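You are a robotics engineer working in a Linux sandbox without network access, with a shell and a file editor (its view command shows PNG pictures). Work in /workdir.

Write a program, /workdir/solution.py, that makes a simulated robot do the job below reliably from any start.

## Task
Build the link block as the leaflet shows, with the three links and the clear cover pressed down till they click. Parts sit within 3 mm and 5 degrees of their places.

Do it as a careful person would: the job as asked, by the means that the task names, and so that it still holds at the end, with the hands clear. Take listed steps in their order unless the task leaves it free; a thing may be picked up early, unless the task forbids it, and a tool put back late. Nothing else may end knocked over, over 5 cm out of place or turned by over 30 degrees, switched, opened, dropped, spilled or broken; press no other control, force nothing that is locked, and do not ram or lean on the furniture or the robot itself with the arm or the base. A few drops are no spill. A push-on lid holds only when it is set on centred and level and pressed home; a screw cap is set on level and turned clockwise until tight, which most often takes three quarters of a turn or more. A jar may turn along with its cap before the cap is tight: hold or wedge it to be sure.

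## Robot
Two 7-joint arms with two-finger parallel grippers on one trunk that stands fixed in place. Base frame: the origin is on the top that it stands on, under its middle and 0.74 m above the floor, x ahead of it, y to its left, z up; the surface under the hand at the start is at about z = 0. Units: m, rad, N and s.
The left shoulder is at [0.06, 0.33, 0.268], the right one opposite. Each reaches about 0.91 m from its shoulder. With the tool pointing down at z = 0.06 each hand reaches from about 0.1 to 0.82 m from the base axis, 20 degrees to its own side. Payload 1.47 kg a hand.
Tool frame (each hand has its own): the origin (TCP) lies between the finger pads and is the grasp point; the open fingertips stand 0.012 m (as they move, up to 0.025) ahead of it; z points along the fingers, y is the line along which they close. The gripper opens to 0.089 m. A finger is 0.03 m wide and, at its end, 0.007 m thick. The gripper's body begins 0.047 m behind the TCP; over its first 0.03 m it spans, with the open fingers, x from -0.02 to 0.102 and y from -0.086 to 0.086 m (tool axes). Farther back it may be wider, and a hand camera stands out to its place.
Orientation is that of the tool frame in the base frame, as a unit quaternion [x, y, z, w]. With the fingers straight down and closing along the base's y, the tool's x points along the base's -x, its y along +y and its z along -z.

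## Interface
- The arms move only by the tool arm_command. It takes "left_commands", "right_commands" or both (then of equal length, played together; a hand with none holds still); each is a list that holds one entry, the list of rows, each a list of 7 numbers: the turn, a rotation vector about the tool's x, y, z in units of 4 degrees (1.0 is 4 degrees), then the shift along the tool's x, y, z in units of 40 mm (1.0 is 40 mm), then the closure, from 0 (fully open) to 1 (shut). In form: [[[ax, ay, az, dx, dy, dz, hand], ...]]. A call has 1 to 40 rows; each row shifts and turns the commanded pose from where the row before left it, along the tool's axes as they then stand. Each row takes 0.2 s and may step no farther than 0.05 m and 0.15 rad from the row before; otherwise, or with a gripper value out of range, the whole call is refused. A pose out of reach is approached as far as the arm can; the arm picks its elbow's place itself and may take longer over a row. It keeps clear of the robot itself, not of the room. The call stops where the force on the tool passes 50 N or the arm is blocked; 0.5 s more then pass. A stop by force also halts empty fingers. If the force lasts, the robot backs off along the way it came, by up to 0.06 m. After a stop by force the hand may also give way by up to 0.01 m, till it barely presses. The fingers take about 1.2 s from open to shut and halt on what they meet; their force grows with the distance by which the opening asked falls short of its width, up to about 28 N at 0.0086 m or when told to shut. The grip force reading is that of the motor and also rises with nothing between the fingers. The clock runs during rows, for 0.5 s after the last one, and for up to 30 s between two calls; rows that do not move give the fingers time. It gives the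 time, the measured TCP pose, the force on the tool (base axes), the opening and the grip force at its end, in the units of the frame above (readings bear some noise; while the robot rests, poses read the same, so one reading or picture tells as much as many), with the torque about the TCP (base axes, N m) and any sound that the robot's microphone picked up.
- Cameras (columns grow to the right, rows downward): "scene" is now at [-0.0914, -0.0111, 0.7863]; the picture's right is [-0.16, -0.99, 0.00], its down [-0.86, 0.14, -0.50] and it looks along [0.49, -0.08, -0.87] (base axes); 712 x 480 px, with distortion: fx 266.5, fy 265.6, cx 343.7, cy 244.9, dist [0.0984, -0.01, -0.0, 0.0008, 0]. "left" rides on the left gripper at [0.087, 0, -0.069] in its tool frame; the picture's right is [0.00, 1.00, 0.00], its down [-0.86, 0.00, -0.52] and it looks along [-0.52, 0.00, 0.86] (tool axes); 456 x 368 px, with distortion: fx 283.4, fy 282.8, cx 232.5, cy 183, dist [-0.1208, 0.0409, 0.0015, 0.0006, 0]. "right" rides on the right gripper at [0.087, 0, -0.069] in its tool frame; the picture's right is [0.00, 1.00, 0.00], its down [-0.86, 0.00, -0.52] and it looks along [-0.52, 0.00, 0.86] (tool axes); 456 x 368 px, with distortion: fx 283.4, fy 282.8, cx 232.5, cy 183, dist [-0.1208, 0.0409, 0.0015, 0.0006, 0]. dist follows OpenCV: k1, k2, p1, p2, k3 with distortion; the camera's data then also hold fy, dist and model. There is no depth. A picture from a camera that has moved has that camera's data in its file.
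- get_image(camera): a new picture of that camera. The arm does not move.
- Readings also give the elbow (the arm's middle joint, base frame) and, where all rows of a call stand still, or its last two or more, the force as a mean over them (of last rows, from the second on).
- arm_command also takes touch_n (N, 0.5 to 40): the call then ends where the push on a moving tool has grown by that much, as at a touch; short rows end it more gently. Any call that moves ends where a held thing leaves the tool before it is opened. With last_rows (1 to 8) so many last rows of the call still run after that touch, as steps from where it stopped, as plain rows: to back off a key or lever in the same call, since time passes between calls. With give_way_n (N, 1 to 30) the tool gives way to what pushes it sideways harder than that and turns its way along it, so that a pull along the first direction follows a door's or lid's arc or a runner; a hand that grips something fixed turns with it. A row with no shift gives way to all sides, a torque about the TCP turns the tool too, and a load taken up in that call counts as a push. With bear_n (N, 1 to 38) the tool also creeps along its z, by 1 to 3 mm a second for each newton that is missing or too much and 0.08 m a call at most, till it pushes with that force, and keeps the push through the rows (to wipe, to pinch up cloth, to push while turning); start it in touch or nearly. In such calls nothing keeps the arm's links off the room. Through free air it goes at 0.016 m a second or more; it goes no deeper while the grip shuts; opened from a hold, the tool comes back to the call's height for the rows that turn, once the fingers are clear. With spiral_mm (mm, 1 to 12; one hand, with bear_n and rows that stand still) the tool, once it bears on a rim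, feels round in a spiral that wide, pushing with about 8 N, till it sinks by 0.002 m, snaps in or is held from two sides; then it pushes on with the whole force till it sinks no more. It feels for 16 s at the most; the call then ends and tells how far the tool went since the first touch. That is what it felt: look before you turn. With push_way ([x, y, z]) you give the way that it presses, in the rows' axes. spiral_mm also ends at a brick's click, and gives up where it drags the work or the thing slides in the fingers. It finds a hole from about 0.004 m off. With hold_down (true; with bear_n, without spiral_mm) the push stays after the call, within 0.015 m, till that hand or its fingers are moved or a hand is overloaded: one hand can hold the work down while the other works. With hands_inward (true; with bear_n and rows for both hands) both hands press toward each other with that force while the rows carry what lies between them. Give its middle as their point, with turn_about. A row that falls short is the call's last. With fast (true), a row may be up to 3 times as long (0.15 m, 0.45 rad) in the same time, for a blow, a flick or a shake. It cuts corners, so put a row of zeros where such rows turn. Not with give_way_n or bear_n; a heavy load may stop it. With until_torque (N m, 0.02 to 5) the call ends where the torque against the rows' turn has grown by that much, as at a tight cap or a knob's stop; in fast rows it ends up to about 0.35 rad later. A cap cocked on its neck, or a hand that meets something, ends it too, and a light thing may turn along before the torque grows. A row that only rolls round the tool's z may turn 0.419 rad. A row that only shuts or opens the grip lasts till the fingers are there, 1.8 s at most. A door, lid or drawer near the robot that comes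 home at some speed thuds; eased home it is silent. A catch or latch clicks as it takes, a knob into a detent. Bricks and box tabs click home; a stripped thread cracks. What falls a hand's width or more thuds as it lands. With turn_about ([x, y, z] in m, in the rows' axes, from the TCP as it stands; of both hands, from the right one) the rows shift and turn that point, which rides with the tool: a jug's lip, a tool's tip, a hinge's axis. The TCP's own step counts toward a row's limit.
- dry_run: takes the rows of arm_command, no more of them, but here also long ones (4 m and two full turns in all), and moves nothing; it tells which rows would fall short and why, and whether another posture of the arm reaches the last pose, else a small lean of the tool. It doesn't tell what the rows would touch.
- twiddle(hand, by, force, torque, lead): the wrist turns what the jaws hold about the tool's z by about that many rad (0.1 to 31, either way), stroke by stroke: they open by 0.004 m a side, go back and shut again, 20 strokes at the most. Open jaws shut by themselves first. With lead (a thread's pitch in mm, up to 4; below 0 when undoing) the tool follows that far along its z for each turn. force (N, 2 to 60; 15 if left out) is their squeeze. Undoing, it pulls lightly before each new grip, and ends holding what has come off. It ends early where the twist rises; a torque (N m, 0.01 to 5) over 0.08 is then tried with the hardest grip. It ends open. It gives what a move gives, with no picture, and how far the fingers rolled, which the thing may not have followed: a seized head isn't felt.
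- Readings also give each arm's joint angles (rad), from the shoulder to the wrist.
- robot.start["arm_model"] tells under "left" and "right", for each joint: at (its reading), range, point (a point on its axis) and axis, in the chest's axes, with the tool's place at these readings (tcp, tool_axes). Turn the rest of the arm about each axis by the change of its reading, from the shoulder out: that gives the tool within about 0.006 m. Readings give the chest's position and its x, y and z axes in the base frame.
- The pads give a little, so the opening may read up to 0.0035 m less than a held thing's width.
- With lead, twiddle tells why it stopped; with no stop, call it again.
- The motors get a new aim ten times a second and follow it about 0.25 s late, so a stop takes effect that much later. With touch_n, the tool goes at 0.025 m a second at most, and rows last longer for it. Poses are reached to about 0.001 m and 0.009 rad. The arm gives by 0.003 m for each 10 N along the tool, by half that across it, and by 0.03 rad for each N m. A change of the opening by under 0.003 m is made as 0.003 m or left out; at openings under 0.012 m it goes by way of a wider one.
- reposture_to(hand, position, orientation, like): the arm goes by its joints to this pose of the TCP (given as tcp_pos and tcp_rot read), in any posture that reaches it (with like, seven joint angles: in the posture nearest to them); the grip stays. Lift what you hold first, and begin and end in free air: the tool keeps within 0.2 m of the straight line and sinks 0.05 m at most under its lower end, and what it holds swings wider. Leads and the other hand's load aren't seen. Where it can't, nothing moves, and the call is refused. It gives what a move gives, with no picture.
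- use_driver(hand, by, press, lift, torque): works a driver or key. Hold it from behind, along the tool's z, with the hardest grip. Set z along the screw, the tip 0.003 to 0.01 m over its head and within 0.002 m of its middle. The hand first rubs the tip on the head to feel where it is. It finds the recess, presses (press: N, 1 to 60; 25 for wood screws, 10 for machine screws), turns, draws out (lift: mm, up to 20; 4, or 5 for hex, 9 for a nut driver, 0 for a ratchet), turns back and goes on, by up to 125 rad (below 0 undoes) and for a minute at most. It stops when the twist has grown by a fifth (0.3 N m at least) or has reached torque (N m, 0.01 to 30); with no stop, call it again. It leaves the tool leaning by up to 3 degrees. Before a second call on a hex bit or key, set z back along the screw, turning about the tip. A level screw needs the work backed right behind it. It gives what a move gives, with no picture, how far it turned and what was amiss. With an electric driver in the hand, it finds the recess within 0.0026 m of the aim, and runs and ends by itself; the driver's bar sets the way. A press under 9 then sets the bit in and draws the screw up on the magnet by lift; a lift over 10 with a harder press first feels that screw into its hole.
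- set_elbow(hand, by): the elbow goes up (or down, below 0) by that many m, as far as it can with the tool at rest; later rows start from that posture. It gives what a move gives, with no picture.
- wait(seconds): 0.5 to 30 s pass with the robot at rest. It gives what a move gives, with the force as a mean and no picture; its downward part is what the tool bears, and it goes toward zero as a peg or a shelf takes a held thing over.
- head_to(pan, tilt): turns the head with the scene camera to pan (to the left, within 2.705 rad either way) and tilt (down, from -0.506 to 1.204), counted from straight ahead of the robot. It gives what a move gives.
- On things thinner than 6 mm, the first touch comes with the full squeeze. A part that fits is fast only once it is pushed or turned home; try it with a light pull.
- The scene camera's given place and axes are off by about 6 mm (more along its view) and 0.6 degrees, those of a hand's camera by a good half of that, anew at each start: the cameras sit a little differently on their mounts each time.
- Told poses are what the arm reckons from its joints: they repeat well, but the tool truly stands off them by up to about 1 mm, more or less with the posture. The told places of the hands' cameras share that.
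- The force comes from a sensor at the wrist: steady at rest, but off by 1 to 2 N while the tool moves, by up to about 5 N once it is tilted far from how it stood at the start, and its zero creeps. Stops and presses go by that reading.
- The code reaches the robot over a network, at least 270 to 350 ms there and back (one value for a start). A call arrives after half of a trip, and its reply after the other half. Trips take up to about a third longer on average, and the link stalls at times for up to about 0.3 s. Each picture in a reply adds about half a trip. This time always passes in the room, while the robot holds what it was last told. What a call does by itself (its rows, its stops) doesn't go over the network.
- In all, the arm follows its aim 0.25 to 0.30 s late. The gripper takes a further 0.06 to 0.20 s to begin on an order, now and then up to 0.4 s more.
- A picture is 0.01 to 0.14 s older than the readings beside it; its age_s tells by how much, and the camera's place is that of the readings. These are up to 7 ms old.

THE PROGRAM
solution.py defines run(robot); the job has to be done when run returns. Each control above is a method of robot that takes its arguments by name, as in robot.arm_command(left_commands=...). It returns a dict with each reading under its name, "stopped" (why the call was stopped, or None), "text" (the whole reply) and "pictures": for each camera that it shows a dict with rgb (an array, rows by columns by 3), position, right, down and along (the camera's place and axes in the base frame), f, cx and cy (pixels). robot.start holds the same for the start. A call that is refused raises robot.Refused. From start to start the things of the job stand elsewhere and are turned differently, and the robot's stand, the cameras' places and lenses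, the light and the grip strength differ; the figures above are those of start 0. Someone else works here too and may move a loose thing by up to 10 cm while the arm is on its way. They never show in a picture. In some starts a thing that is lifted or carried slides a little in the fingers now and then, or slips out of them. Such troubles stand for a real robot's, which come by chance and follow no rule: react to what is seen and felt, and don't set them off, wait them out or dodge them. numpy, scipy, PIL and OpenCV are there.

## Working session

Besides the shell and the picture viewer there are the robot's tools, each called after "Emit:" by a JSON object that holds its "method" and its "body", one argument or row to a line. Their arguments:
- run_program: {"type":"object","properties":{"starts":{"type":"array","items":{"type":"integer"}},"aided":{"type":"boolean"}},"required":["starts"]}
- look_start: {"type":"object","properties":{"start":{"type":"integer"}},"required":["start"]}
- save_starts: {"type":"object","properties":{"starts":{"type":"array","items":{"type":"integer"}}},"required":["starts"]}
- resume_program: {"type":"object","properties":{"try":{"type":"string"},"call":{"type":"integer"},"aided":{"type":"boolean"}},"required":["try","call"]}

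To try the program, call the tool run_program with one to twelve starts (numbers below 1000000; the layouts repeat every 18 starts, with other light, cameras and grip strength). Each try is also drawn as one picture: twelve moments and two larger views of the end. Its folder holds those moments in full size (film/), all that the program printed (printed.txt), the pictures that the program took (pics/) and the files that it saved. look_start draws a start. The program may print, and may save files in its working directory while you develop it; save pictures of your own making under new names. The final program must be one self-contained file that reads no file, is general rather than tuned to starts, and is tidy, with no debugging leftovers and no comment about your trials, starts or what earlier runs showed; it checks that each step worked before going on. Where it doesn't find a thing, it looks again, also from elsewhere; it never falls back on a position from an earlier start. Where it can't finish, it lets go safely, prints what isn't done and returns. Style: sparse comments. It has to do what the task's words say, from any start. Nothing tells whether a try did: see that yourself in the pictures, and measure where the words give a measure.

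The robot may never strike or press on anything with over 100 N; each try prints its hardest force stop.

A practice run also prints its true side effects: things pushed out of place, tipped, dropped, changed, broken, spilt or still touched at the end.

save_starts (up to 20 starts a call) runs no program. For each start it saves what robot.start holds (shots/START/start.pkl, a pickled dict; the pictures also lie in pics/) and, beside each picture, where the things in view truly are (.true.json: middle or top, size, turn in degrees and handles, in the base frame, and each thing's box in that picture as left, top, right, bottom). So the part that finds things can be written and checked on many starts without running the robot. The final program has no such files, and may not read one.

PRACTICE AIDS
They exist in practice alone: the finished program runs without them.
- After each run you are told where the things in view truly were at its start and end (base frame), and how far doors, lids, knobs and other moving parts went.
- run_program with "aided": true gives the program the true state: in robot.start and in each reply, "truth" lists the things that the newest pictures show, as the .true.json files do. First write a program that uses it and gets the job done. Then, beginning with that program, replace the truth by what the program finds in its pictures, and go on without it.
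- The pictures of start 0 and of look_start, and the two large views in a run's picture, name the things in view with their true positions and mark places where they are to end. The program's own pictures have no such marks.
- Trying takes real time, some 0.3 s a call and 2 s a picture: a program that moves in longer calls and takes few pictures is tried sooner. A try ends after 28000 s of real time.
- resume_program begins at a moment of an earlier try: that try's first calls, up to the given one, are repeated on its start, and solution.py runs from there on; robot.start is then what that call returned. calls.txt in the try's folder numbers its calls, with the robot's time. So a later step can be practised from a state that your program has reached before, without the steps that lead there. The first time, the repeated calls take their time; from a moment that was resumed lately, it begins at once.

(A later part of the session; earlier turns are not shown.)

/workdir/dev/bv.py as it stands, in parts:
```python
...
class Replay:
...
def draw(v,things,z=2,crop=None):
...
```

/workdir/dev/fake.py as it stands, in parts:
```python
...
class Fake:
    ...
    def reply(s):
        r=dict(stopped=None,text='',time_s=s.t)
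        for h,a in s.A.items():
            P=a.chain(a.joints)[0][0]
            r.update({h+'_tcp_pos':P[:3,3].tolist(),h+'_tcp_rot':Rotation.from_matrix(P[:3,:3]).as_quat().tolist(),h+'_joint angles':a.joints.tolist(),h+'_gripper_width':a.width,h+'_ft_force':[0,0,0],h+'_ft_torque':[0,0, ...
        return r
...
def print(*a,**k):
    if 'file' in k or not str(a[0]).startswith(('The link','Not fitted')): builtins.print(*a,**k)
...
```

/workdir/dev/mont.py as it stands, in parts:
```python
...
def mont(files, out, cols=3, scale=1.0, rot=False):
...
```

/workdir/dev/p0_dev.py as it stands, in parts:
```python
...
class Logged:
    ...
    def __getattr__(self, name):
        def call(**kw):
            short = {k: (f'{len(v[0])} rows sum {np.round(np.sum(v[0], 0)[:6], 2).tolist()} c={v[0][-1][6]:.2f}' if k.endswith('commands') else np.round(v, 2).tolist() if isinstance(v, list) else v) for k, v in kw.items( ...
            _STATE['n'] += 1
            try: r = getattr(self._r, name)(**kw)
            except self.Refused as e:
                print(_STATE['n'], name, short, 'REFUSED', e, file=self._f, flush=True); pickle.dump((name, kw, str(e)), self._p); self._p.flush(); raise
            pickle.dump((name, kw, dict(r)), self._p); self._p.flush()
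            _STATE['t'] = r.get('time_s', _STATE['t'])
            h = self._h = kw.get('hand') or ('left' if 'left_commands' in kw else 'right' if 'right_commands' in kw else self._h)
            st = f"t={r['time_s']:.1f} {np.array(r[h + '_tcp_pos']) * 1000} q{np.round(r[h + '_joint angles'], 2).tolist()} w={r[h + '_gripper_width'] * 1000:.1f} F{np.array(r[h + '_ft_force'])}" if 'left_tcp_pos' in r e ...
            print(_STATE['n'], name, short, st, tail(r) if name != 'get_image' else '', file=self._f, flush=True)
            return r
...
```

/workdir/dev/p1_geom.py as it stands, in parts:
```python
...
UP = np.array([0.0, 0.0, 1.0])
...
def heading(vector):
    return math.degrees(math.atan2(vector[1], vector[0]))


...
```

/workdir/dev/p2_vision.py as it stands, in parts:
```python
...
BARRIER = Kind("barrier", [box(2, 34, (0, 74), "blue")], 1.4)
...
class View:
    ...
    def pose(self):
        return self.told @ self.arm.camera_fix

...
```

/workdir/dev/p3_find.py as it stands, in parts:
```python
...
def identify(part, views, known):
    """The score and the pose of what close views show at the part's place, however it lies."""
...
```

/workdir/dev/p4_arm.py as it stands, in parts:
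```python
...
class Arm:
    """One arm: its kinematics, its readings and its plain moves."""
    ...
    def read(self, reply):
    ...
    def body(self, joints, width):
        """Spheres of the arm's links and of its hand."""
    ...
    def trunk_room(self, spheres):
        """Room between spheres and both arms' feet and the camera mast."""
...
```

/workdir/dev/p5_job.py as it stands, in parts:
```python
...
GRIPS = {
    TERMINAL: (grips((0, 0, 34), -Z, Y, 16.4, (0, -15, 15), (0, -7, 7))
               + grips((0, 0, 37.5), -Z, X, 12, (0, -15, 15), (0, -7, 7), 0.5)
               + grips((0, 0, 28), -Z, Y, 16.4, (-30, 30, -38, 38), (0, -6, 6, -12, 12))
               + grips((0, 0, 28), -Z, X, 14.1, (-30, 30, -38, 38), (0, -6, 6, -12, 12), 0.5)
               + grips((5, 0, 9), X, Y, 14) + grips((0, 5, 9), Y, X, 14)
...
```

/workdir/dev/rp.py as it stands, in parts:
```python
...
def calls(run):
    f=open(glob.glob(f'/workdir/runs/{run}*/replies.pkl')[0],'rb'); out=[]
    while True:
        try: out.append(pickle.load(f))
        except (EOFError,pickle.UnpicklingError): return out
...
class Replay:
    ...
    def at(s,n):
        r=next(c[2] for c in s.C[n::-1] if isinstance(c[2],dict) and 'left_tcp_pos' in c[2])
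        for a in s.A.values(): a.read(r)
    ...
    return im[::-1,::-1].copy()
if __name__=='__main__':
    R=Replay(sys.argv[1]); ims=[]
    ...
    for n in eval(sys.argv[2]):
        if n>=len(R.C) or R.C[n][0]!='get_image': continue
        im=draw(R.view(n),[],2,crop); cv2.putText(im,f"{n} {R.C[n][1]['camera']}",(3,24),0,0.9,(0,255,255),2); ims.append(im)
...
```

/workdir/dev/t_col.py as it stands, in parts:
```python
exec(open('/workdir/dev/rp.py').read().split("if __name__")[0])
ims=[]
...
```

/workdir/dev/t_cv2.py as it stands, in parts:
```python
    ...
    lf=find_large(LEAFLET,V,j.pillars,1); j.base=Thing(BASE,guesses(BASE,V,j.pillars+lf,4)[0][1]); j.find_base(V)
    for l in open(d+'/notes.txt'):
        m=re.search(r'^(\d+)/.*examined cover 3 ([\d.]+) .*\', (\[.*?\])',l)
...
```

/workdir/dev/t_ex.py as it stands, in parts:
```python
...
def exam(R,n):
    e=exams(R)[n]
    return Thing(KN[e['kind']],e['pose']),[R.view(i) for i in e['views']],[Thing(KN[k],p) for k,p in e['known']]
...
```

```bash
cd /workdir; cat > /tmp/t.py <<'E'
exec(open('/workdir/dev/rp.py').read().split("if __name__")[0])
np.set_printoptions(precision=2)
for d in sorted(glob.glob('/workdir/runs/0*')):
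    if not os.path.exists(d+'/notes.txt') or not os.path.exists(d+'/replies.pkl') or d.split('/')[-1]<'015': continue
    N=open(d+'/notes.txt').read().split('\n'); kind=None; L=[]
    for l in N:
        if ' take ' in l: kind=l.split()[2]
        m=re.match(r'(\d+)/\d+ +(press|touch) (\S+) ',l)
        if m and kind==sys.argv[1] and m.group(2)=='press': L.append((int(m.group(1)),float(m.group(3))))
    if not L: continue
    C=calls(d.split('/')[-1])
    for n,h in L:
        a='left' if 'left_commands' in C[n][1] else 'right'
        k=next(i for i in range(n,0,-1) if C[i][0]=='get_image'); k=next(i for i in range(k,n) if a+'_commands' in C[i][1] and 'touch_n' in C[i][1])
        r0,r1=C[k][2],C[n][2]; Rm=Rotation.from_quat(r1[a+'_tcp_rot']).as_matrix()
        F=np.subtract(r1[a+'_ft_force'],r0[a+'_ft_force']); T=np.subtract(r1[a+'_ft_torque'],r0[a+'_ft_torque'])
        nrm=Rm[:,1]; al=np.cross(nrm,-UP); lean=np.degrees(np.arcsin(Rm[:,2]@al))
        hh=r1[a+'_tcp_pos'][2]-0.028
        # T.n = (s al - hh UP) x F . n
        s=(T@nrm+hh*np.cross(UP,F)@nrm)/(np.cross(al,F)@nrm)
        w=(T@al+hh*np.cross(UP,F)@al)/(np.cross(nrm,F)@al)
        g=min(GRIPS[BARRIER][:5],key=lambda g:abs(np.degrees(np.arcsin(g.pose[:3,2]@np.cross(g.pose[:3,1],-UP)))-lean))
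        off=g.pose[:3,3]@np.cross(g.pose[:3,1],-UP)
        print(d[-12:],n,a,'h',h,'lean %.0f'%lean,'F',np.array([F@al,F@nrm,F[2]]),'Tz %.2f'%T[2],'s %.0f w %.1f'%(1000*(s+off),1000*w))
E
timeout 500 python /tmp/t.py barrier 2>&1 | tail -60
```

```text
/017_start63 225 right h 19.5 lean -15 F [-3.47 -0.11 12.7 ] Tz 0.01 s 30 w 3.8
/017_start63 227 right h 15.0 lean -15 F [-4.95  0.2  15.6 ] Tz -0.01 s 33 w -0.3
/017_start63 235 right h 15.5 lean -15 F [-5.38 -0.09 12.2 ] Tz 0.01 s 28 w 3.4
/017_start63 237 right h 13.6 lean -14 F [-4.31  0.21 14.3 ] Tz 0.00 s 34 w 1.2
/017_start63 346 right h 7.1 lean -0 F [-7.51 -0.11 15.3 ] Tz -0.02 s 30 w 3.3
/017_start67 382 right h 20.6 lean 15 F [ 3.73  0.15 12.7 ] Tz 0.02 s -36 w -1.8
/017_start67 384 right h 17.1 lean 15 F [ 5.97  0.26 12.4 ] Tz 0.02 s -38 w -4.0
/017_start67 391 right h 17.2 lean 15 F [ 3.91 -0.75 13.9 ] Tz -0.01 s -36 w 5.3
/017_start67 393 right h 16.6 lean 15 F [ 3.48 -0.18 11.7 ] Tz -0.03 s -27 w 2.5
/017_start67 583 left h 0.4 lean 0 F [-3.26 -0.79  4.2 ] Tz 0.01 s 34 w 1.0
/018_start75 332 right h 1.8 lean -15 F [-2.8  1.9 16.1] Tz -0.13 s 7 w -3.9
/018_start85 267 right h 2.9 lean 16 F [ 3.89  0.74 13.5 ] Tz 0.09 s -23 w -7.4
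/018_start86 274 right h 2.1 lean 0 F [-4.8  -1.42 15.6 ] Tz -0.02 s 14 w 0.0
021_start901 683 left h 15.4 lean -0 F [ 4.68  0.52 14.6 ] Tz 0.02 s -12 w 0.8
021_start901 696 left h 16.6 lean -0 F [ 5.67  1.11 14.8 ] Tz 0.02 s -13 w -2.8
021_start901 743 left h 17.8 lean -0 F [ 1.7   0.08 12.6 ] Tz 0.01 s -43 w -1.6
021_start901 751 left h 14.9 lean 0 F [ 1.69 -0.27 13.2 ] Tz -0.01 s -37 w 10.0
021_start901 759 left h 12.7 lean 0 F [ 1.69 -0.31 13.8 ] Tz 0.03 s -33 w 6.5
021_start901 761 left h 9.1 lean 0 F [ 1.27 -0.47 14.7 ] Tz 0.00 s -35 w 0.3
021_start901 874 left h 15.9 lean 0 F [ 5.31  1.09 15.  ] Tz 0.04 s -20 w 1.0
021_start901 882 left h 21.2 lean 0 F [ 3.39 -0.81 14.1 ] Tz 0.02 s 1 w 3.2
021_start901 890 left h 20.9 lean -0 F [ 2.61 -0.51 13.8 ] Tz 0.01 s -7 w 7.5
021_start901 892 left h 18.8 lean -1 F [ 0.97 -1.51 14.4 ] Tz 0.01 s 8 w 14.2
021_start903 595 right h 13.7 lean -1 F [ 1.23  0.53 13.9 ] Tz 0.03 s -32 w 10.2
021_start903 607 right h 15.5 lean 2 F [-2.5   1.51 13.2 ] Tz -0.02 s 40 w -7.0
021_start906 343 right h 15.0 lean 16 F [-3.56 -0.83 13.2 ] Tz -0.01 s 34 w 8.2
021_start906 354 right h 3.0 lean 15 F [-2.52 -1.38 14.6 ] Tz -0.04 s -1 w 3.6
```

```bash
cd /workdir; grep -H " load " runs/01[89]*/notes.txt runs/02*/notes.txt | cut -c6-140; for r in 017_start63 017_start67 021_start903 021_start906; do echo == $r; awk '/take barrier/{p=1} /take cover/{p=0} p' runs/$r/notes.txt | grep -E "take|touch|press|spiral|load|meeting|offered|grip|seated|TROUBLE" | cut -c1-130; done
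```

```text
018_start75/notes.txt:50/147   load (-0.7 0.0 -1.1|-0.0 -4.7 -0.0) 0.94 0
018_start75/notes.txt:70/185   load (-0.2 -0.0 -1.3|0.0 3.7 0.0) 0.98 0
018_start75/notes.txt:92/221   load (-0.3 0.0 4.3|0.0 2.6 0.0) 0.92 0
018_start75/notes.txt:113/258   load (-1.3 -0.0 -0.2|0.0 -3.9 -0.0) 0.98 0
018_start75/notes.txt:134/295   load (0.5 -0.0 -1.4|-0.0 1.6 -0.0) 0.98 20
018_start75/notes.txt:158/346   load (1.5 -0.0 0.3|0.0 0.2 -0.0) 1.21 0
018_start75/notes.txt:182/398   load (-0.8 0.0 0.9|0.0 -1.1 -0.0) 1.54 0
018_start75/notes.txt:201/431   load (-0.1 0.0 0.3|0.0 -0.3 0.0) 1.54 0
018_start75/notes.txt:308/714   load (0.8 0.0 -2.4|0.0 -0.1 -0.0) 1.53 0
018_start75/notes.txt:327/750   load (-0.1 0.0 -2.3|0.0 -0.1 0.0) 1.47 0
018_start75/notes.txt:348/792   load (-0.6 -0.1 0.7|-0.0 0.3 -0.0) 1.62 1
018_start82/notes.txt:48/144   load (0.3 -0.0 -0.8|-0.0 0.1 0.0) 1.02 0
018_start82/notes.txt:66/174   load (0.2 -0.0 3.7|0.0 0.4 -0.0) 1.0 0
018_start82/notes.txt:84/213   load (0.4 -0.0 4.3|0.0 1.9 -0.0) 0.92 0
018_start82/notes.txt:102/252   load (0.1 -0.0 -2.5|-0.0 -1.2 0.0) 1.21 0
018_start82/notes.txt:126/302   load (-0.1 -0.0 -2.1|-0.0 -1.7 -0.0) 1.13 0
018_start82/notes.txt:153/357   load (0.3 -0.0 -1.8|0.0 -1.6 -0.0) 1.06 0
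018_start82/notes.txt:178/406   load (0.1 -0.1 -1.4|-0.0 -0.1 -0.0) 1.56 0
018_start82/notes.txt:237/543   load (0.9 0.0 -1.1|-0.0 0.1 0.0) 1.47 0
018_start82/notes.txt:274/619   load (0.7 0.0 -3.2|-0.0 -0.0 -0.0) 1.6 0
018_start82/notes.txt:293/657   load (1.0 0.0 -1.1|0.0 -0.0 -0.0) 1.6 0
018_start82/notes.txt:313/695   load (0.2 0.0 -1.2|-0.0 -0.1 0.0) 1.61 0
018_start85/notes.txt:51/142   load (1.1 0.0 -1.5|-0.0 2.6 -0.0) 1.02 20
018_start85/notes.txt:71/185   load (1.9 0.0 -1.3|-0.0 2.9 0.0) 1.04 40
018_start85/notes.txt:90/220   load (0.2 -0.0 -1.7|-0.0 -0.7 -0.0) 1.49 -40
018_start85/notes.txt:110/260   load (1.2 0.0 -0.5|-0.0 2.7 -0.0) 0.99 40
018_start85/notes.txt:131/301   load (-0.2 0.0 -1.2|-0.0 -0.7 0.0) 0.97 40
018_start85/notes.txt:151/334   load (0.7 0.0 -1.3|-0.0 0.3 -0.0) 1.12 0
018_start85/notes.txt:172/377   load (0.2 0.0 -1.7|-0.0 -1.6 0.0) 1.42 40
018_start85/notes.txt:193/418   load (2.0 -0.0 -2.8|0.0 0.8 0.0) 1.33 40
018_start85/notes.txt:223/478   load (1.8 0.0 -2.5|-0.0 -1.4 0.0) 1.51 0
018_start85/notes.txt:244/520   load (0.8 0.1 -0.1|0.0 0.1 -0.0) 1.6 0
018_start85/notes.txt:262/559   load (2.2 0.1 -0.7|0.0 -0.3 -0.0) 1.51 1
018_start86/notes.txt:52/145   load (0.1 0.0 1.2|0.0 -0.2 -0.0) 1.21 0
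018_start86/notes.txt:73/198   load (1.8 0.0 -0.5|-0.0 2.8 0.0) 0.99 20
018_start86/notes.txt:93/251   load (0.6 -0.0 -0.9|-0.0 1.3 0.0) 1.23 0
018_start86/notes.txt:111/285   load (0.2 0.0 -0.3|-0.0 0.5 -0.0) 1.21 0
018_start86/notes.txt:129/346   load (-0.5 -0.0 1.0|0.0 0.0 -0.0) 1.23 0
018_start86/notes.txt:147/410   load (-0.8 -0.0 -1.4|-0.0 1.2 -0.0) 1.0 39
018_start86/notes.txt:165/468   load (1.2 0.1 -0.2|-0.0 1.4 -0.0) 1.5 20
018_start86/notes.txt:195/539   load (0.1 0.1 -0.3|0.0 0.1 -0.0) 1.44 0
018_start86/notes.txt:227/610   load (0.6 0.0 -3.0|0.0 -0.5 -0.0) 1.6 -1
018_start86/notes.txt:248/654   load (0.7 -0.0 -0.4|0.0 0.0 0.0) 1.6 -20
018_start86/notes.txt:269/710   load (-0.9 -0.1 -3.0|0.0 0.4 -0.0) 1.57 0
021_start901/notes.txt:691/1846   load (0.7 0.1 -1.5|0.0 0.1 0.0) 1.48 20
021_start901/notes.txt:704/1874   load (-0.0 0.0 -0.6|0.0 0.1 -0.0) 1.48 20
021_start903/notes.txt:602/1562   load (-1.3 0.0 -1.5|-0.0 -1.0 -0.0) 1.59 0
021_start903/notes.txt:614/1584   load (-0.2 -0.0 0.4|0.0 -0.6 -0.0) 1.69 0
021_start906/notes.txt:349/802   load (2.6 -0.1 -2.7|0.0 0.5 0.0) 1.54 0
== 017_start63
210/432 take barrier right T4-/-15 [ 278. -266.   41.]
217/443   grip w 4.3 (0.7 0.3 0.1|0.1 -0.1 -0.3) [ 0.2 -0.4  0. ]
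224/457   touch 19.8 (-0.2 0.2 19.8|0.2 0.1 0.0) [-0.4 -0.2  1. ]
225/459   press 19.5 [-2.8 -2.1 12.5] 
226/476   spiral 15.1 (-0.8 -1.8 15.1|0.5 -0.5 -0.0)
227/478   press 15.0 [-3.7 -3.3 15.4] 
234/490   touch 15.5 (-0.2 -0.4 15.5|0.0 0.1 0.0) [-0.4 -0.4  1. ]
235/492   press 15.5 [-4.1 -3.7 12. ] 
236/509   spiral 13.5 (-0.8 -3.4 13.5|0.4 -0.8 0.0)
237/512   press 13.6 [-3.2 -3.1 14.1] 
241/520   touch 9.6
256/560 take barrier left S68+ [290. -79.   7.]
262/576   grip w 67.9 (-0.7 -0.1 -0.5|0.0 0.0 0.1) [-0.2  0.  -0.4]
264/579 meeting cost 2.18 grip T4+ [360. 150. 140.] [0.0, -0.71, -0.71]
268/592   offered (-1.2 0.8 5.0|-0.6 0.6 0.2) 1.49
271/599   grip w 4.0 (0.4 -0.1 -0.0|-0.1 0.0 -0.3) [-0.3 -0.1 -0.4]
280/616   touch -4.2 (-0.2 -0.1 -4.2|-0.2 -0.2 0.3) [-0.6 -0.3 -0.5]
283/619   seated (0.1 -0.0 -0.4|0.0 0.0 0.0) 1.32
332/742 take barrier right T4+ [ 283. -356.   41.]
338/765   grip w 4.0 (0.1 -0.2 0.5|0.2 0.0 0.1) [-0.7 -0.7 -0.5]
345/782   touch 7.3 (0.1 0.7 7.3|-0.1 0.2 -0.1) [-0.7  0.1  0.5]
346/784   press 7.1 [-5.9 -5.  15. ] 
350/789   seated (0.2 -0.0 0.0|0.0 0.0 0.0) 1.28
== 017_start67
346/773 take barrier right T4- [ 257. -505.   41.]
352/783   grip w 4.5 (0.1 -0.2 0.2|0.1 0.3 -0.7) [ 0.2 -1.4  0.7]
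358/795   touch -0.2 (1.1 -0.1 -0.2|-0.1 -0.0 -0.1) [-1.4 -1.4  8.1]
362/800   seated (-0.6 0.2 6.1|0.0 0.0 0.0) 1.22
368/820 take barrier right T4+/15 [ 258. -415.   41.]
375/835   grip w 3.9 (-0.0 0.5 -0.4|0.2 -0.2 -0.2) [0.3 0.2 0.6]
381/850   touch 20.9 (0.7 0.8 20.9|-0.0 -0.1 -0.2) [1.  0.7 0.7]
382/852   press 20.6 [ 1.7 -2.6 13.1] 
383/870   spiral 16.8 (0.3 -2.1 16.8|-0.0 -0.4 -0.4)
384/872   press 17.1 [ 2.5 -4.7 12.8] 
390/881   touch 27.0 (1.2 0.3 27.0|0.0 0.1 -0.3) [0.  0.6 0.3]
391/883   press 17.2 [ 2.2 -2.7 14.2] 
392/900   spiral 16.8 (-0.3 3.0 16.8|-0.7 -0.2 0.3)
393/902   press 16.6 [ 1.6 -2.5 12. ] 
396/913 TROUBLE the right hand did not get where it should: stopped in row 36 (right hand): the held thing left the tool; the comm
419/972 take barrier right S68- [ 216. -110.    2.]
425/996   grip w 68.0 (0.2 0.4 0.1|0.1 -0.0 -0.1) [-0.1  0.9  1.1]
427/998 meeting cost 1.96 grip T4- [360.   0. 140.] [0.0, 0.71, -0.71]
428/1000 TROUBLE the right arm was stopped: stopped (right hand): the held thing left the tool; the commanded pose is now the meas
457/1085 take barrier right S68- [244. -72.   2.]
463/1099   grip w 68.0 (0.3 -0.1 -0.4|-0.1 -0.0 -0.2) [0.2 1.  0.9]
464/1100 meeting cost 1.86 grip T4- [360.   0. 140.] [0.0, 0.71, -0.71]
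465/1102 TROUBLE the right hand did not get where it should: stopped in row 6 (right hand): the held thing left the tool; the comm
495/1184 take barrier left S68+ [408.  72.  12.]
501/1196   grip w 0.0 (0.1 -0.7 -0.1|0.2 -0.2 -0.1) [ 0.4 -1.4  1. ]
503/1200 TROUBLE the fingers did not close right on the barrier
527/1253 take barrier left S68- [458.  77.   2.]
535/1278   grip w 68.0 (0.0 -0.2 0.2|0.2 0.0 0.2) [ 0.5 -1.2  1.2]
536/1279 meeting cost 2.49 grip T4+ [360.   0. 140.] [0.0, -0.71, -0.71]
537/1285 TROUBLE the left hand did not get where it should: stopped in row 26 (left hand): the held thing left the tool; the comma
560/1343 take barrier right S68+ [390. -69.   2.]
566/1367   grip w 68.0 (-0.1 -0.1 0.5|-0.2 -0.1 0.0) [0.3 0.9 0.5]
567/1368 meeting cost 1.86 grip T4- [360.   0. 140.] [0.0, 0.71, -0.71]
571/1375   offered (0.1 0.4 0.5|0.4 0.2 0.2) 1.64
574/1380   grip w 3.9 (-0.7 0.1 -0.1|-0.1 0.0 0.1) [ 0.7 -1.5  0.8]
582/1397   touch 14.9 (0.1 0.0 14.9|0.0 0.0 -0.1) [ 0.9 -0.1  0.9]
583/1399   press 0.4 [-0.2  2.3  4.8] 
586/1403   seated (0.7 -0.1 -5.2|0.0 0.0 0.0) 1.26
== 021_start903
498/1305 take barrier right T4-/-15 [ 228. -414.   42.]
507/1324   grip w 4.0 (0.6 -0.2 0.8|0.3 -0.0 -0.2) [ 0.  -0.3 -0.6]
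511/1331 TROUBLE the barrier has left the fingers
547/1431 take barrier right T4+/15 [ 228. -323.   41.]
553/1448   grip w 4.0 (-0.1 -0.2 -0.3|-0.2 0.2 0.2) [ 0.  -0.6 -0.5]
560/1461   touch -0.2 (1.2 0.9 -0.2|0.0 -0.0 0.1) [-1.5 -0.1  7. ]
564/1465   seated (-0.0 0.1 0.6|0.0 0.0 0.0) 1.4
564/1465 take barrier right S4-n[0, -26, 63] [ 410. -121.   34.]
570/1494   grip w 4.0 (0.4 0.9 0.4|0.2 0.1 0.1) [-0.3 -0.6  1.2]
573/1502   touch 2.8
582/1521 take barrier right T4+ [385. -97.  37.]
588/1537   grip w 4.0 (-0.3 -0.1 0.2|0.0 0.0 0.2) [ 0.  -0.1 -0.2]
594/1549   touch 14.1 (0.7 0.0 14.1|0.2 0.3 -0.3) [0.  0.  0.8]
595/1551   press 13.7 [ 1.1 -2.  13.9] 
602/1562   load (-1.3 0.0 -1.5|-0.0 -1.0 -0.0) 1.59 0
606/1573   touch 16.1 (0.1 0.3 16.1|-0.1 -0.3 -0.2) [0.3 0.  0.4]
607/1575   press 15.5 [-2.5 -0.8 13.1] 
614/1584   load (-0.2 -0.0 0.4|0.0 -0.6 -0.0) 1.69 0
619/1597   touch 0.1 (0.7 0.5 0.1|-0.0 0.5 -0.1) [-0.2 -0.6  1.4]
622/1600   seated (0.2 0.1 7.0|0.0 0.0 0.0) 1.04
== 021_start906
292/659 take barrier right T4+/15 [ 238. -258.   40.]
299/674   grip w 4.0 (-0.7 -1.0 -0.3|-0.2 0.0 -0.5) [0.4 0.4 0.3]
303/682 TROUBLE the barrier has left the fingers
328/742 take barrier right T4+/15 [ 243. -346.   41.]
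334/773   grip w 4.4 (-0.3 0.8 -0.0|-0.0 0.1 -0.1) [ 0.4 -0.2  0.2]
342/792   touch 15.7 (1.4 1.1 15.7|0.5 -0.1 -0.4) [0.6 0.8 1. ]
343/794   press 15.0 [ 1.2 -2.9 13. ] thud
349/802   load (2.6 -0.1 -2.7|0.0 0.5 0.0) 1.54 0
353/814   touch 2.9 (1.2 0.0 2.9|0.3 0.1 -0.1) [0.8 0.3 1.1]
354/816   press 3.0 [ 0.4 -2.2 14.3] thud
358/821   seated (-0.0 0.1 -0.3|0.0 0.0 0.0) 1.23
366/842 take barrier left S68+ [162. 132.   3.]
374/862   grip w 68.0 (0.2 0.4 -0.5|0.1 0.1 0.3) [0.  0.7 1.3]
375/863 meeting cost 2.14 grip T4+ [ 360. -150.  140.] [0.0, -0.71, -0.71]
379/880   offered (0.3 -0.6 0.1|-1.2 -0.2 0.5) 1.6
382/885   grip w 4.0 (0.0 0.2 0.8|0.1 0.3 -0.0) [0.2 1.8 1. ]
392/910   touch -0.2 (0.4 0.8 -0.2|-0.2 -0.5 0.1) [0.4 0.6 0.9]
395/913   seated (-0.1 0.0 -0.2|0.0 0.0 0.0) 1.27
```

```bash
cd /workdir; grep -H "other arm" runs/0[12]*/log.txt | cut -c1-420 | head -12; sed -n '764,776p' runs/021_start901/log.txt | cut -c1-330
```

```text
runs/015_start67/log.txt:116 arm_command {'left_commands': '11 rows sum [-0.06, -0.04, -21.97, 6.12, -1.78, -0.9] c=1.00'} t=297.7 [ 152.3 -167.9  141.6] q[0.86, 0.26, 0.56, 2.02, -0.18, 0.91, 0.24] w=16.5 F[ 0.1  0.  -1.1] left hand out of reach, approached as far as the arm can: row 11 (row 11: the arm would meet the other arm; short by 0.009 m and 0.052 rad)
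runs/015_start67/log.txt:117 arm_command {'left_commands': '1 rows sum [-0.07, 0.03, -0.71, 0.17, 0.07, -0.06] c=1.00'} t=298.7 [ 152.5 -167.3  141.9] q[0.86, 0.26, 0.56, 2.02, -0.18, 0.91, 0.23] w=16.5 F[ 0.2  0.3 -0.7] left hand out of reach, approached as far as the arm can: row 1 (row 1: the arm would meet the other arm; short by 0.008 m and 0.052 rad)
runs/015_start67/log.txt:119 arm_command {'left_commands': '1 rows sum [-0.09, 0.01, -0.75, 0.19, 0.08, 0.05] c=1.00'} t=300.5 [ 152.5 -167.3  141.9] q[0.86, 0.26, 0.56, 2.02, -0.18, 0.91, 0.23] w=16.5 F[ 0.2  0.1 -0.8] left hand out of reach, approached as far as the arm can: row 1 (row 1: the arm would meet the other arm; short by 0.009 m and 0.052 rad)
runs/015_start67/log.txt:120 arm_command {'left_commands': '1 rows sum [-0.09, 0.01, -0.75, 0.19, 0.08, 0.05] c=1.00'} t=301.5 [ 152.5 -167.3  141.9] q[0.86, 0.26, 0.56, 2.02, -0.18, 0.91, 0.23] w=16.5 F[ 0.1  0.2 -0.7] left hand out of reach, approached as far as the arm can: row 1 (row 1: the arm would meet the other arm; short by 0.009 m and 0.052 rad)
runs/015_start67/log.txt:124 arm_command {'left_commands': '3 rows sum [0.0, 0.0, 0.0, 0.0, 0.62, -1.25] c=0.73'} t=309.7 [ 151.4 -174.5  105.8] q[0.89, 0.34, 0.53, 2.03, -0.24, 0.83, 0.33] w=24.9 F[0.2 0.2 0. ] left hand out of reach, approached as far as the arm can: row 2 (row 2: the arm would meet the other arm; short by 0.011 m and 0.0 rad)
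runs/015_start67/log.txt:125 arm_command {'left_commands': '1 rows sum [0.0, 0.0, 0.0, 0.02, 0.62, -0.36] c=0.73'} t=310.8 [ 151.4 -174.8  105.8] q[0.89, 0.34, 0.53, 2.03, -0.24, 0.83, 0.33] w=24.9 F[0.2 0.1 0. ] left hand out of reach, approached as far as the arm can: row 1 (row 1: the arm would meet the other arm; short by 0.029 m and 0.0 rad)
runs/021_start901/log.txt:118 arm_command {'left_commands': '3 rows sum [0.0, 0.0, 0.0, -0.01, 0.62, -1.25] c=0.73'} t=312.0 [ 209.5 -214.7  117.8] q[1.58, 0.45, -0.31, 1.8, 0.17, 0.92, 0.39] w=24.3 F[-0.3  0.5 -0.1] left hand out of reach, approached as far as the arm can: row 3 (row 3: the arm would meet the other arm; short by 0.009 m and 0.0 rad)
runs/021_start901/log.txt:119 arm_command {'left_commands': '1 rows sum [0.04, -0.05, 0.03, 0.01, 0.26, -0.08] c=0.73'} t=313.1 [ 209.4 -214.5  117.3] q[1.58, 0.45, -0.31, 1.8, 0.17, 0.92, 0.39] w=24.3 F[-0.3  0.4 -0.2] left hand out of reach, approached as far as the arm can: row 1 (row 1: the arm would meet the other arm; short by 0.011 m and 0.0 rad)
runs/021_start901/log.txt:766 arm_command {'left_commands': '17 rows sum [-0.05, -0.07, 33.62, -0.44, 0.29, -0.72] c=0.86'} t=2025.5 [ 206.5 -181.2  178.2] q[0.46, 0.39, 0.94, 1.87, -0.36, 1.06, -0.63] w=12.0 F[-0.1  0.4 -1.1] left hand out of reach, approached as far as the arm can: row 11 (row 11: the arm would meet the other arm; short by 0.002 m and 0.14 rad)
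runs/021_start901/log.txt:767 arm_command {'left_commands': '7 rows sum [-0.08, -0.03, 13.88, -0.09, 0.26, -0.27] c=0.86'} t=2026.6 [ 206.5 -181.2  178.2] q[0.46, 0.39, 0.94, 1.87, -0.36, 1.06, -0.63] w=12.0 F[ 0.1  0.4 -1.2] left hand out of reach, approached as far as the arm can: row 1 (row 1: the arm would meet the other arm; short by 0.002 m and 0.14 rad)
runs/021_start901/log.txt:768 arm_command {'left_commands': '18 rows sum [-0.06, -0.07, 0.0, -16.8, 8.69, -3.61] c=0.86'} t=2027.7 [ 206.5 -181.2  178.2] q[0.46, 0.39, 0.94, 1.87, -0.36, 1.06, -0.63] w=12.0 F[ 0.   0.5 -1.2] left hand out of reach, approached as far as the arm can: row 1 (row 1: the arm would meet the other arm; short by 0.043 m and 0.0 rad)
runs/021_start901/log.txt:770 arm_command {'left_commands': '8 rows sum [-1.43, 2.53, 13.87, -3.65, 4.2, -3.91] c=0.86'} t=2029.2 [ 206.5 -181.2  178.2] q[0.46, 0.39, 0.94, 1.87, -0.36, 1.06, -0.63] w=12.0 F[ 0.   0.5 -1.2] left hand out of reach, approached as far as the arm can: row 1 (row 1: the arm would meet the other arm; short by 0.035 m and 0.122 rad)
764 arm_command {'left_commands': '1 rows sum [-0.03, 0.01, -0.0, 0.1, 0.02, -0.25] c=0.86'} t=2021.3 [ 210.2 -196.5  160.6] q[0.69, 0.4, 0.68, 1.83, -0.29, 1.02, 0.7] w=12.0 F[-0.1  0.5 -0.9] 
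765 get_image {'camera': 'left'}  
766 arm_command {'left_commands': '17 rows sum [-0.05, -0.07, 33.62, -0.44, 0.29, -0.72] c=0.86'} t=2025.5 [ 206.5 -181.2  178.2] q[0.46, 0.39, 0.94, 1.87, -0.36, 1.06, -0.63] w=12.0 F[-0.1  0.4 -1.1] left hand out of reach, approached as far as the arm can: row 11 (row 11: the arm would meet the other arm; short by 0.002 m and 
767 arm_command {'left_commands': '7 rows sum [-0.08, -0.03, 13.88, -0.09, 0.26, -0.27] c=0.86'} t=2026.6 [ 206.5 -181.2  178.2] q[0.46, 0.39, 0.94, 1.87, -0.36, 1.06, -0.63] w=12.0 F[ 0.1  0.4 -1.2] left hand out of reach, approached as far as the arm can: row 1 (row 1: the arm would meet the other arm; short by 0.002 m and 0.1
768 arm_command {'left_commands': '18 rows sum [-0.06, -0.07, 0.0, -16.8, 8.69, -3.61] c=0.86'} t=2027.7 [ 206.5 -181.2  178.2] q[0.46, 0.39, 0.94, 1.87, -0.36, 1.06, -0.63] w=12.0 F[ 0.   0.5 -1.2] left hand out of reach, approached as far as the arm can: row 1 (row 1: the arm would meet the other arm; short by 0.043 m and 0.0 
769 reposture_to {'hand': 'right', 'position': [0.3, -0.57, 0.32], 'like': [-0.69, -0.48, -0.08, 2.23, -0.04, 1.39, -2.16], 'orientation': [0.76, 0.65, -0.0, 0.0]} REFUSED it found no way there; nothing moved
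770 arm_command {'left_commands': '8 rows sum [-1.43, 2.53, 13.87, -3.65, 4.2, -3.91] c=0.86'} t=2029.2 [ 206.5 -181.2  178.2] q[0.46, 0.39, 0.94, 1.87, -0.36, 1.06, -0.63] w=12.0 F[ 0.   0.5 -1.2] left hand out of reach, approached as far as the arm can: row 1 (row 1: the arm would meet the other arm; short by 0.035 m and 0.122
771 arm_command {'left_commands': '18 rows sum [-0.06, -0.07, 0.0, -16.8, 8.69, -3.61] c=0.86'} t=2030.3 [ 206.5 -181.2  178.2] q[0.46, 0.39, 0.94, 1.87, -0.36, 1.06, -0.63] w=12.0 F[ 0.   0.5 -1.3] left hand out of reach, approached as far as the arm can: row 1 (row 1: the arm would meet the other arm; short by 0.043 m and 0.0 
772 arm_command {'left_commands': '8 rows sum [-0.6, 2.88, 5.13, -5.45, 4.41, -4.24] c=0.86'} t=2031.4 [ 206.5 -181.2  178.2] q[0.46, 0.39, 0.94, 1.87, -0.36, 1.06, -0.63] w=12.0 F[ 0.   0.5 -1.1] left hand out of reach, approached as far as the arm can: row 1 (row 1: the arm would meet the other arm; short by 0.041 m and 0.052 
773 arm_command {'left_commands': '18 rows sum [-0.06, -0.07, 0.0, -16.8, 8.69, -3.61] c=0.86'} t=2032.5 [ 206.5 -181.2  178.2] q[0.46, 0.39, 0.94, 1.87, -0.36, 1.06, -0.63] w=12.0 F[ 0.   0.5 -1.1] left hand out of reach, approached as far as the arm can: row 1 (row 1: the arm would meet the other arm; short by 0.043 m and 0.0 
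774 reposture_to {'hand': 'left', 'position': [0.27, -0.01, 0.33], 'like': [0.92, -0.1, 0.05, 1.84, 0.08, 1.61, -2.79], 'orientation': [0.3, 0.95, 0.03, -0.1]} t=2036.1 [270.2  -9.3 330.5] q[0.87, -0.1, 0.09, 1.83, 0.08, 1.61, -2.8] w=12.0 F[-0.1  0.2 -0.7] 
775 get_image {'camera': 'left'}  
776 reposture_to {'hand': 'left', 'position': [0.29, 0.24, 0.33], 'like': [1.45, -0.86, -0.64, 2.23, -0.4, 1.84, -2.78], 'orientation': [0.3, 0.95, 0.03, -0.1]} t=2038.5 [290.4 240.4 329.9] q[1.43, -0.85, -0.63, 2.24, -0.39, 1.84, -2.8] w=12.0 F[ 0.   0.2 -1. ] 
```

```bash
cd /workdir; awk '/take barrier/{p=1} p' runs/021_start902/notes.txt | cut -c1-220 | tail -42; cat runs/021_start902/printed.txt | tail -20
```

```text
496/1250   examined barrier 3 1.46 ('(-0.6 0.7 0.0|0.0 -0.0 -0.1)', [276.0, -75.0, 16.0], [-0.99, -0.12, 0.04])
496/1250 drag right [279.9 -79.4  46.6] [ 259.9 -114.    46.6] [0.24, -0.24, -0.94]
529/1330   base (0.3 -0.8 0.0|0.0 0.0 0.0) 0.63
529/1330 survey [('b', np.float64(1.24), [260.0, -104.0, 2.0], 90), ('c?', np.float64(1.53), [355.0, -193.0, 62.0], 91)]
535/1367   examined barrier 3 1.47 ('(-35.6 43.0 10.3|121.1 108.7 -14.3)', [260.0, -100.0, 15.0], [0.94, 0.32, 0.09])
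535/1367 TROUBLE no barrier is seen that can be taken
559/1434   base (-0.1 0.3 0.0|0.0 0.0 -0.0) 0.67
559/1434 survey [('b?', np.float64(1.24), [262.0, -103.0, 21.0], 111), ('c?', np.float64(1.53), [355.0, -193.0, 62.0], 90)]
565/1470   examined barrier 3 1.48 ('(-36.6 39.8 -21.2|134.4 109.9 -37.1)', [260.0, -100.0, 15.0], [0.94, 0.32, 0.09])
565/1470 TROUBLE no barrier is seen that can be taken
589/1534   base (0.2 -0.3 0.0|0.0 0.0 -0.0) 0.69
589/1534 survey [('b', np.float64(1.17), [262.0, -104.0, 20.0], 107), ('c?', np.float64(1.46), [355.0, -193.0, 62.0], 90)]
595/1570   examined barrier 3 1.49 ('(-36.4 41.3 -18.1|-0.1 -32.2 -84.8)', [260.0, -100.0, 16.0], [-0.94, -0.33, 0.08])
595/1570 TROUBLE no barrier is seen that can be taken
619/1634   base (-0.1 0.1 0.0|0.0 0.0 0.1) 0.63
619/1634 survey [('b?', np.float64(1.17), [260.0, -104.0, 2.0], 90), ('c?', np.float64(1.5), [355.0, -193.0, 63.0], 91)]
625/1670   examined barrier 3 1.49 ('(38.3 39.0 16.5|-18.0 11.7 87.3)', [260.0, -100.0, 15.0], [-0.94, 0.32, -0.09])
625/1670 TROUBLE no barrier is seen that can be taken
649/1736   base (-0.2 0.2 0.0|0.0 0.0 -0.0) 0.67
649/1736 survey [('b', np.float64(1.25), [262.0, -103.0, 21.0], 111), ('c?', np.float64(1.53), [355.0, -193.0, 62.0], 90)]
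655/1772   examined barrier 3 1.48 ('(-36.4 39.7 -21.7|134.4 109.7 -37.6)', [260.0, -100.0, 15.0], [0.94, 0.32, 0.08])
655/1772 TROUBLE no barrier is seen that can be taken
679/1838   base (0.3 -0.3 0.0|0.0 0.0 -0.0) 0.66
679/1838 survey [('b?', np.float64(1.15), [262.0, -104.0, 20.0], 107), ('c?', np.float64(1.47), [355.0, -193.0, 62.0], 90)]
685/1874   examined barrier 3 1.49 ('(-36.4 41.0 -19.0|-0.9 -32.6 -84.7)', [260.0, -100.0, 15.0], [-0.94, -0.32, 0.08])
685/1874 TROUBLE no barrier is seen that can be taken
709/1938   base (0.0 0.2 0.0|0.0 0.0 0.0) 0.63
709/1938 survey [('b', np.float64(1.21), [260.0, -104.0, 2.0], 90), ('c?', np.float64(1.54), [355.0, -193.0, 63.0], 91)]
715/1974   examined barrier 3 1.48 ('(-35.6 42.9 10.3|-11.9 -18.3 -90.8)', [260.0, -100.0, 16.0], [-0.94, -0.32, 0.09])
715/1974 TROUBLE no barrier is seen that can be taken
738/2041   base (-0.2 0.0 0.0|0.0 0.0 -0.0) 0.67
738/2041 survey [('b?', np.float64(1.24), [259.0, -106.0, 2.0], 90), ('c?', np.float64(1.5), [355.0, -193.0, 62.0], 90)]
744/2078   examined barrier 3 1.46 ('(-33.3 45.4 10.2|122.2 107.0 -13.9)', [260.0, -100.0, 15.0], [0.94, 0.32, 0.09])
744/2078 TROUBLE no barrier is seen that can be taken
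768/2142   base (0.2 -0.1 0.0|0.0 0.0 0.0) 0.67
768/2142 survey [('b', np.float64(1.16), [260.0, -106.0, 2.0], 90), ('c?', np.float64(1.48), [355.0, -193.0, 62.0], 90)]
774/2177   examined barrier 3 1.47 ('(-35.5 44.6 10.3|120.7 108.9 -14.6)', [260.0, -100.0, 15.0], [0.94, 0.32, 0.08])
774/2177 TROUBLE no barrier is seen that can be taken
799/2242   base (-0.1 -0.0 0.0|0.0 0.0 0.1) 0.65
799/2242 survey [('b?', np.float64(1.17), [260.0, -104.0, 2.0], 90), ('c?', np.float64(1.53), [355.0, -193.0, 63.0], 91)]
805/2279   examined barrier 3 1.46 ('(38.1 39.1 16.8|112.5 -124.8 24.8)', [260.0, -100.0, 16.0], [0.94, -0.32, -0.09])
805/2279 TROUBLE no barrier is seen that can be taken
terminal: the left hand did not get where it should: stopped in row 1 (left hand): the held thing left the tool; the commanded pose is now the measured one
terminal: the terminal has left the fingers
terminal: a finger met something beside the terminal
terminal: a finger met something beside the terminal
link: the link has left the fingers
barrier: the barrier has left the fingers
barrier: no barrier is seen that can be taken
barrier: no barrier is seen that can be taken
barrier: no barrier is seen that can be taken
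barrier: no barrier is seen that can be taken
barrier: no barrier is seen that can be taken
barrier: no barrier is seen that can be taken
barrier: no barrier is seen that can be taken
barrier: no barrier is seen that can be taken
barrier: no barrier is seen that can be taken
barrier: no barrier is seen that can be taken
Not fitted: barrier, cover
```

```bash
cd /workdir; cat dev/rp.py dev/t_ex.py | cut -c1-260; cat > /tmp/t2.py <<'E'
exec(open('/workdir/dev/rp.py').read().split("if __name__")[0])
import types
np.set_printoptions(precision=0)
for run,ns in (('015_start67',(115,116,124)),('021_start901',(117,118,764,766))):
    C=calls(run); rb=types.SimpleNamespace(start=C[0][2]); L,R=Arm(rb,'left'),Arm(rb,'right'); L.other,R.other=R,L
    for n in ns:
        r=C[n][2]
        if 'left_tcp_pos' not in r: continue
        L.read(r); R.read(r)
        l,h=(x[0] for x in L.body(L.joints,L.width)); tl,th=(x[0] for x in R.body(R.joints,R.width))
        d=lambda a,b:(np.linalg.norm(a[:,None,:3]-b[:,:3],axis=-1)-a[:,None,3]-b[:,3])*1000
        print(run,n,R.joints.round(2).tolist(),'links min',d(l,tl).min(1),d(l,tl).argmin(1),'hand',d(h,tl).min(),np.unravel_index(d(h,tl).argmin(),d(h,tl).shape),h[d(h,tl).min(1).argmin()]*1000,'trunk',1000*L.trunk_room(h),1000*L.trunk_room(l[4:]))
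E
python /tmp/t2.py
```

```text
# replay helper: calls(run) -> list of (n,name,kw,reply); view(run,n)
import os,sys,pickle,glob,time
sys.path.insert(0,'/workdir/dev')
from mont import mont
exec(compile(open('/workdir/solution.py').read(),'/workdir/solution.py','exec'))
def note(*a): print(*a)
def calls(run):
    f=open(glob.glob(f'/workdir/runs/{run}*/replies.pkl')[0],'rb'); out=[]
    while True:
        try: out.append(pickle.load(f))
        except (EOFError,pickle.UnpicklingError): return out
class R0:
    def __init__(s,start): s.start=start
class Replay:
    def __init__(s,run):
        s.C=calls(run); s.dir=glob.glob(f'/workdir/runs/{run}*/')[0]; s.fix={}
        for l in open(s.dir+'notes.txt'):
            if 'calibrated' in l:
                t=[float(x) for x in l.split('[')[1].split(']')[0].split()]; r=eval('['+l.split('[')[2].split(']')[0]+']')
                s.fix[l.split()[2]]=shift(*np.array(t)*MM)@spin(np.radians(r))
        s.A={h:Arm(R0(s.C[0][2]),h) for h in('left','right')}; s.A['left'].other,s.A['right'].other=s.A['right'],s.A['left']
        for h,a in s.A.items(): a.camera_fix=s.fix.get(h,np.eye(4))
    def at(s,n):
        r=next(c[2] for c in s.C[n::-1] if isinstance(c[2],dict) and 'left_tcp_pos' in c[2])
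        for a in s.A.values(): a.read(r)
    def view(s,n):
        s.at(n); h=s.C[n][1]['camera']; p=s.C[n][2]['pictures'][h]; v=View(p,s.A[h]); v.raw=p['rgb']; return v
def draw(v,things,z=2,crop=None):
    im=cv2.resize(v.raw[...,::-1],None,fx=z,fy=z,interpolation=cv2.INTER_CUBIC)
    for t in things:
        p,r,o,s=v.edges(t,bodies_near(t,things),2)
        if not len(p): continue
        h=(s*np.exp(-.5*(o/.8)**2)).max(1)
        for (x,y),g in zip(v.project(p),h):
            cv2.circle(im,(int((x+.5)*z*8-4),int((y+.5)*z*8-4)),7,(255,255,0) if g>.4 else (255,0,255),-1,cv2.LINE_AA,3)
    if crop is not None:
        x0,x1,y0,y1=crop; im=im[y0*z:y1*z,x0*z:x1*z]
    return im[::-1,::-1].copy()
if __name__=='__main__':
    R=Replay(sys.argv[1]); ims=[]
    crop=eval(sys.argv[5]) if len(sys.argv)>5 else None
    for n in eval(sys.argv[2]):
        if n>=len(R.C) or R.C[n][0]!='get_image': continue
        im=draw(R.view(n),[],2,crop); cv2.putText(im,f"{n} {R.C[n][1]['camera']}",(3,24),0,0.9,(0,255,255),2); ims.append(im)
    mont(ims,'/workdir/tmp/v.png',int(sys.argv[3]),float(sys.argv[4])/2)
exec(open('/workdir/dev/t_sv.py').read().rsplit('if __name__',1)[0])
KN={k.name:k for k in (TERMINAL,LINK,BARRIER,COVER,BASE,BOARD,LEAFLET,PILLAR)}
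def exams(R):
    f=open(R.dir+'exam.pkl','rb'); out={}
    while True:
        try: e=pickle.load(f); out[e['n']]=e
        except EOFError: return out
def exam(R,n):
    e=exams(R)[n]
    return Thing(KN[e['kind']],e['pose']),[R.view(i) for i in e['views']],[Thing(KN[k],p) for k,p in e['known']]
def imgs(R,n,k): return sorted([i for i in range(n,0,-1) if R.C[i][0]=='get_image'][:k])
015_start67 115 [-0.59, -0.48, -0.14, 2.23, -0.07, 1.4, 0.52] links min [389. 468. 411. 340. 282. 259. 275.] [0 1 0 0 0 0 0] hand 290.0079303460073 (np.int64(69), np.int64(0)) [130.  68. 183.  22.] trunk 76.81241926925652 59.7307438492356
015_start67 116 [-0.59, -0.48, -0.14, 2.23, -0.08, 1.39, 0.52] links min [308. 309. 231. 132.  40.  -3.  18.] [0 0 0 0 0 0 0] hand 45.79912880192627 (np.int64(66), np.int64(0)) [ 151. -168.  282.   44.] trunk 40.76474594034591 54.28929977542972
015_start67 124 [-0.59, -0.48, -0.15, 2.23, -0.07, 1.4, 0.52] links min [300. 292. 216. 123.  43.   2.  31.] [0 0 0 0 0 0 0] hand 64.12803442363536 (np.int64(66), np.int64(0)) [ 151. -175.  246.   44.] trunk 42.01011446048259 52.95345096761789
021_start901 117 [-0.76, -0.48, -0.02, 2.23, -0.01, 1.39, 0.02] links min [259. 210. 146.  76.  38.  42.  75.] [0 0 0 0 0 0 0] hand 108.95589696847196 (np.int64(66), np.int64(0)) [ 220. -205.  211.   44.] trunk 60.18450829361879 71.7420793581387
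021_start901 118 [-0.76, -0.48, -0.02, 2.23, -0.01, 1.39, 0.02] links min [266. 226. 155.  72.  14.  12.  38.] [0 0 0 0 0 0 0] hand 67.8861410190637 (np.int64(66), np.int64(0)) [ 208. -214.  257.   44.] trunk 45.07030223405137 61.35558639855382
021_start901 764 [-0.29, -0.52, -0.38, 2.22, -0.19, 1.41, -2.16] links min [322. 320. 246. 154.  74.  45.  58.] [0 0 0 0 0 0 0] hand 78.77877756307106 (np.int64(66), np.int64(0)) [ 211. -196.  301.   44.] trunk 62.17311027934841 80.1963218928583
021_start901 766 [-0.29, -0.52, -0.38, 2.22, -0.19, 1.41, -2.16] links min [334. 344. 268. 173.  86.  51.  59.] [0 0 0 0 0 0 0] hand 63.313115274895694 (np.int64(69), np.int64(0)) [ 157. -252.  254.   22.] trunk 25.069603802167723 91.55782790902698
```

```bash
cd /workdir; cat > /tmp/t3.py <<'E'
exec(open('/workdir/dev/t_ex.py').read())
R=Replay('021_start902'); part,views,known=exam(R,535)
sc,pose=identify(part,views,known); part.pose=pose
print(sc,pose.round(3)); print([(t.kind.name,(t.middle*1000).round().tolist(),round(heading(t.pose[:3,0]))) for t in known])
mont([draw(v,[part]+known,2) for v in views],'/workdir/tmp/v.png',3,0.6)
pickle.dump((pose,[(t.kind.name,t.pose) for t in known]),open('/tmp/s902.pkl','wb'))
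E
python /tmp/t3.py
```

```text
1.4593672822604489 [[-0.1 -0.1  1.   0.2]
 [ 0.3 -0.9 -0.1 -0.1]
 [ 0.9  0.3  0.1  0. ]
 [ 0.   0.   0.   1. ]]
[('pillar', [60.0, 330.0, 130.0], 0), ('pillar', [60.0, -330.0, 130.0], 0), ('leaflet', [556.0, -54.0, 132.0], -90), ('board', [279.0, 297.0, 9.0], 90), ('board', [300.0, -239.0, 9.0], 100), ('base', [244.0, 5.0, 14.0], -167), ('terminal', [300.0, -4.0, 37.0], -77), ('terminal', [249.0, -16.0, 37.0], -77), ('terminal', [199.0, -28.0, 37.0], -77), ('terminal', [290.0, 38.0, 37.0], -77), ('terminal', [239.0, 26.0, 37.0], -77), ('terminal', [189.0, 15.0, 37.0], -77), ('link', [295.0, 17.0, 66.0], -167), ('link', [244.0, 5.0, 66.0], -167), ('link', [194.0, -7.0, 66.0], -167), ('barrier', [270.0, 11.0, 49.0], -167), ('cover', [355.0, -193.0, 62.0], 86)]
```

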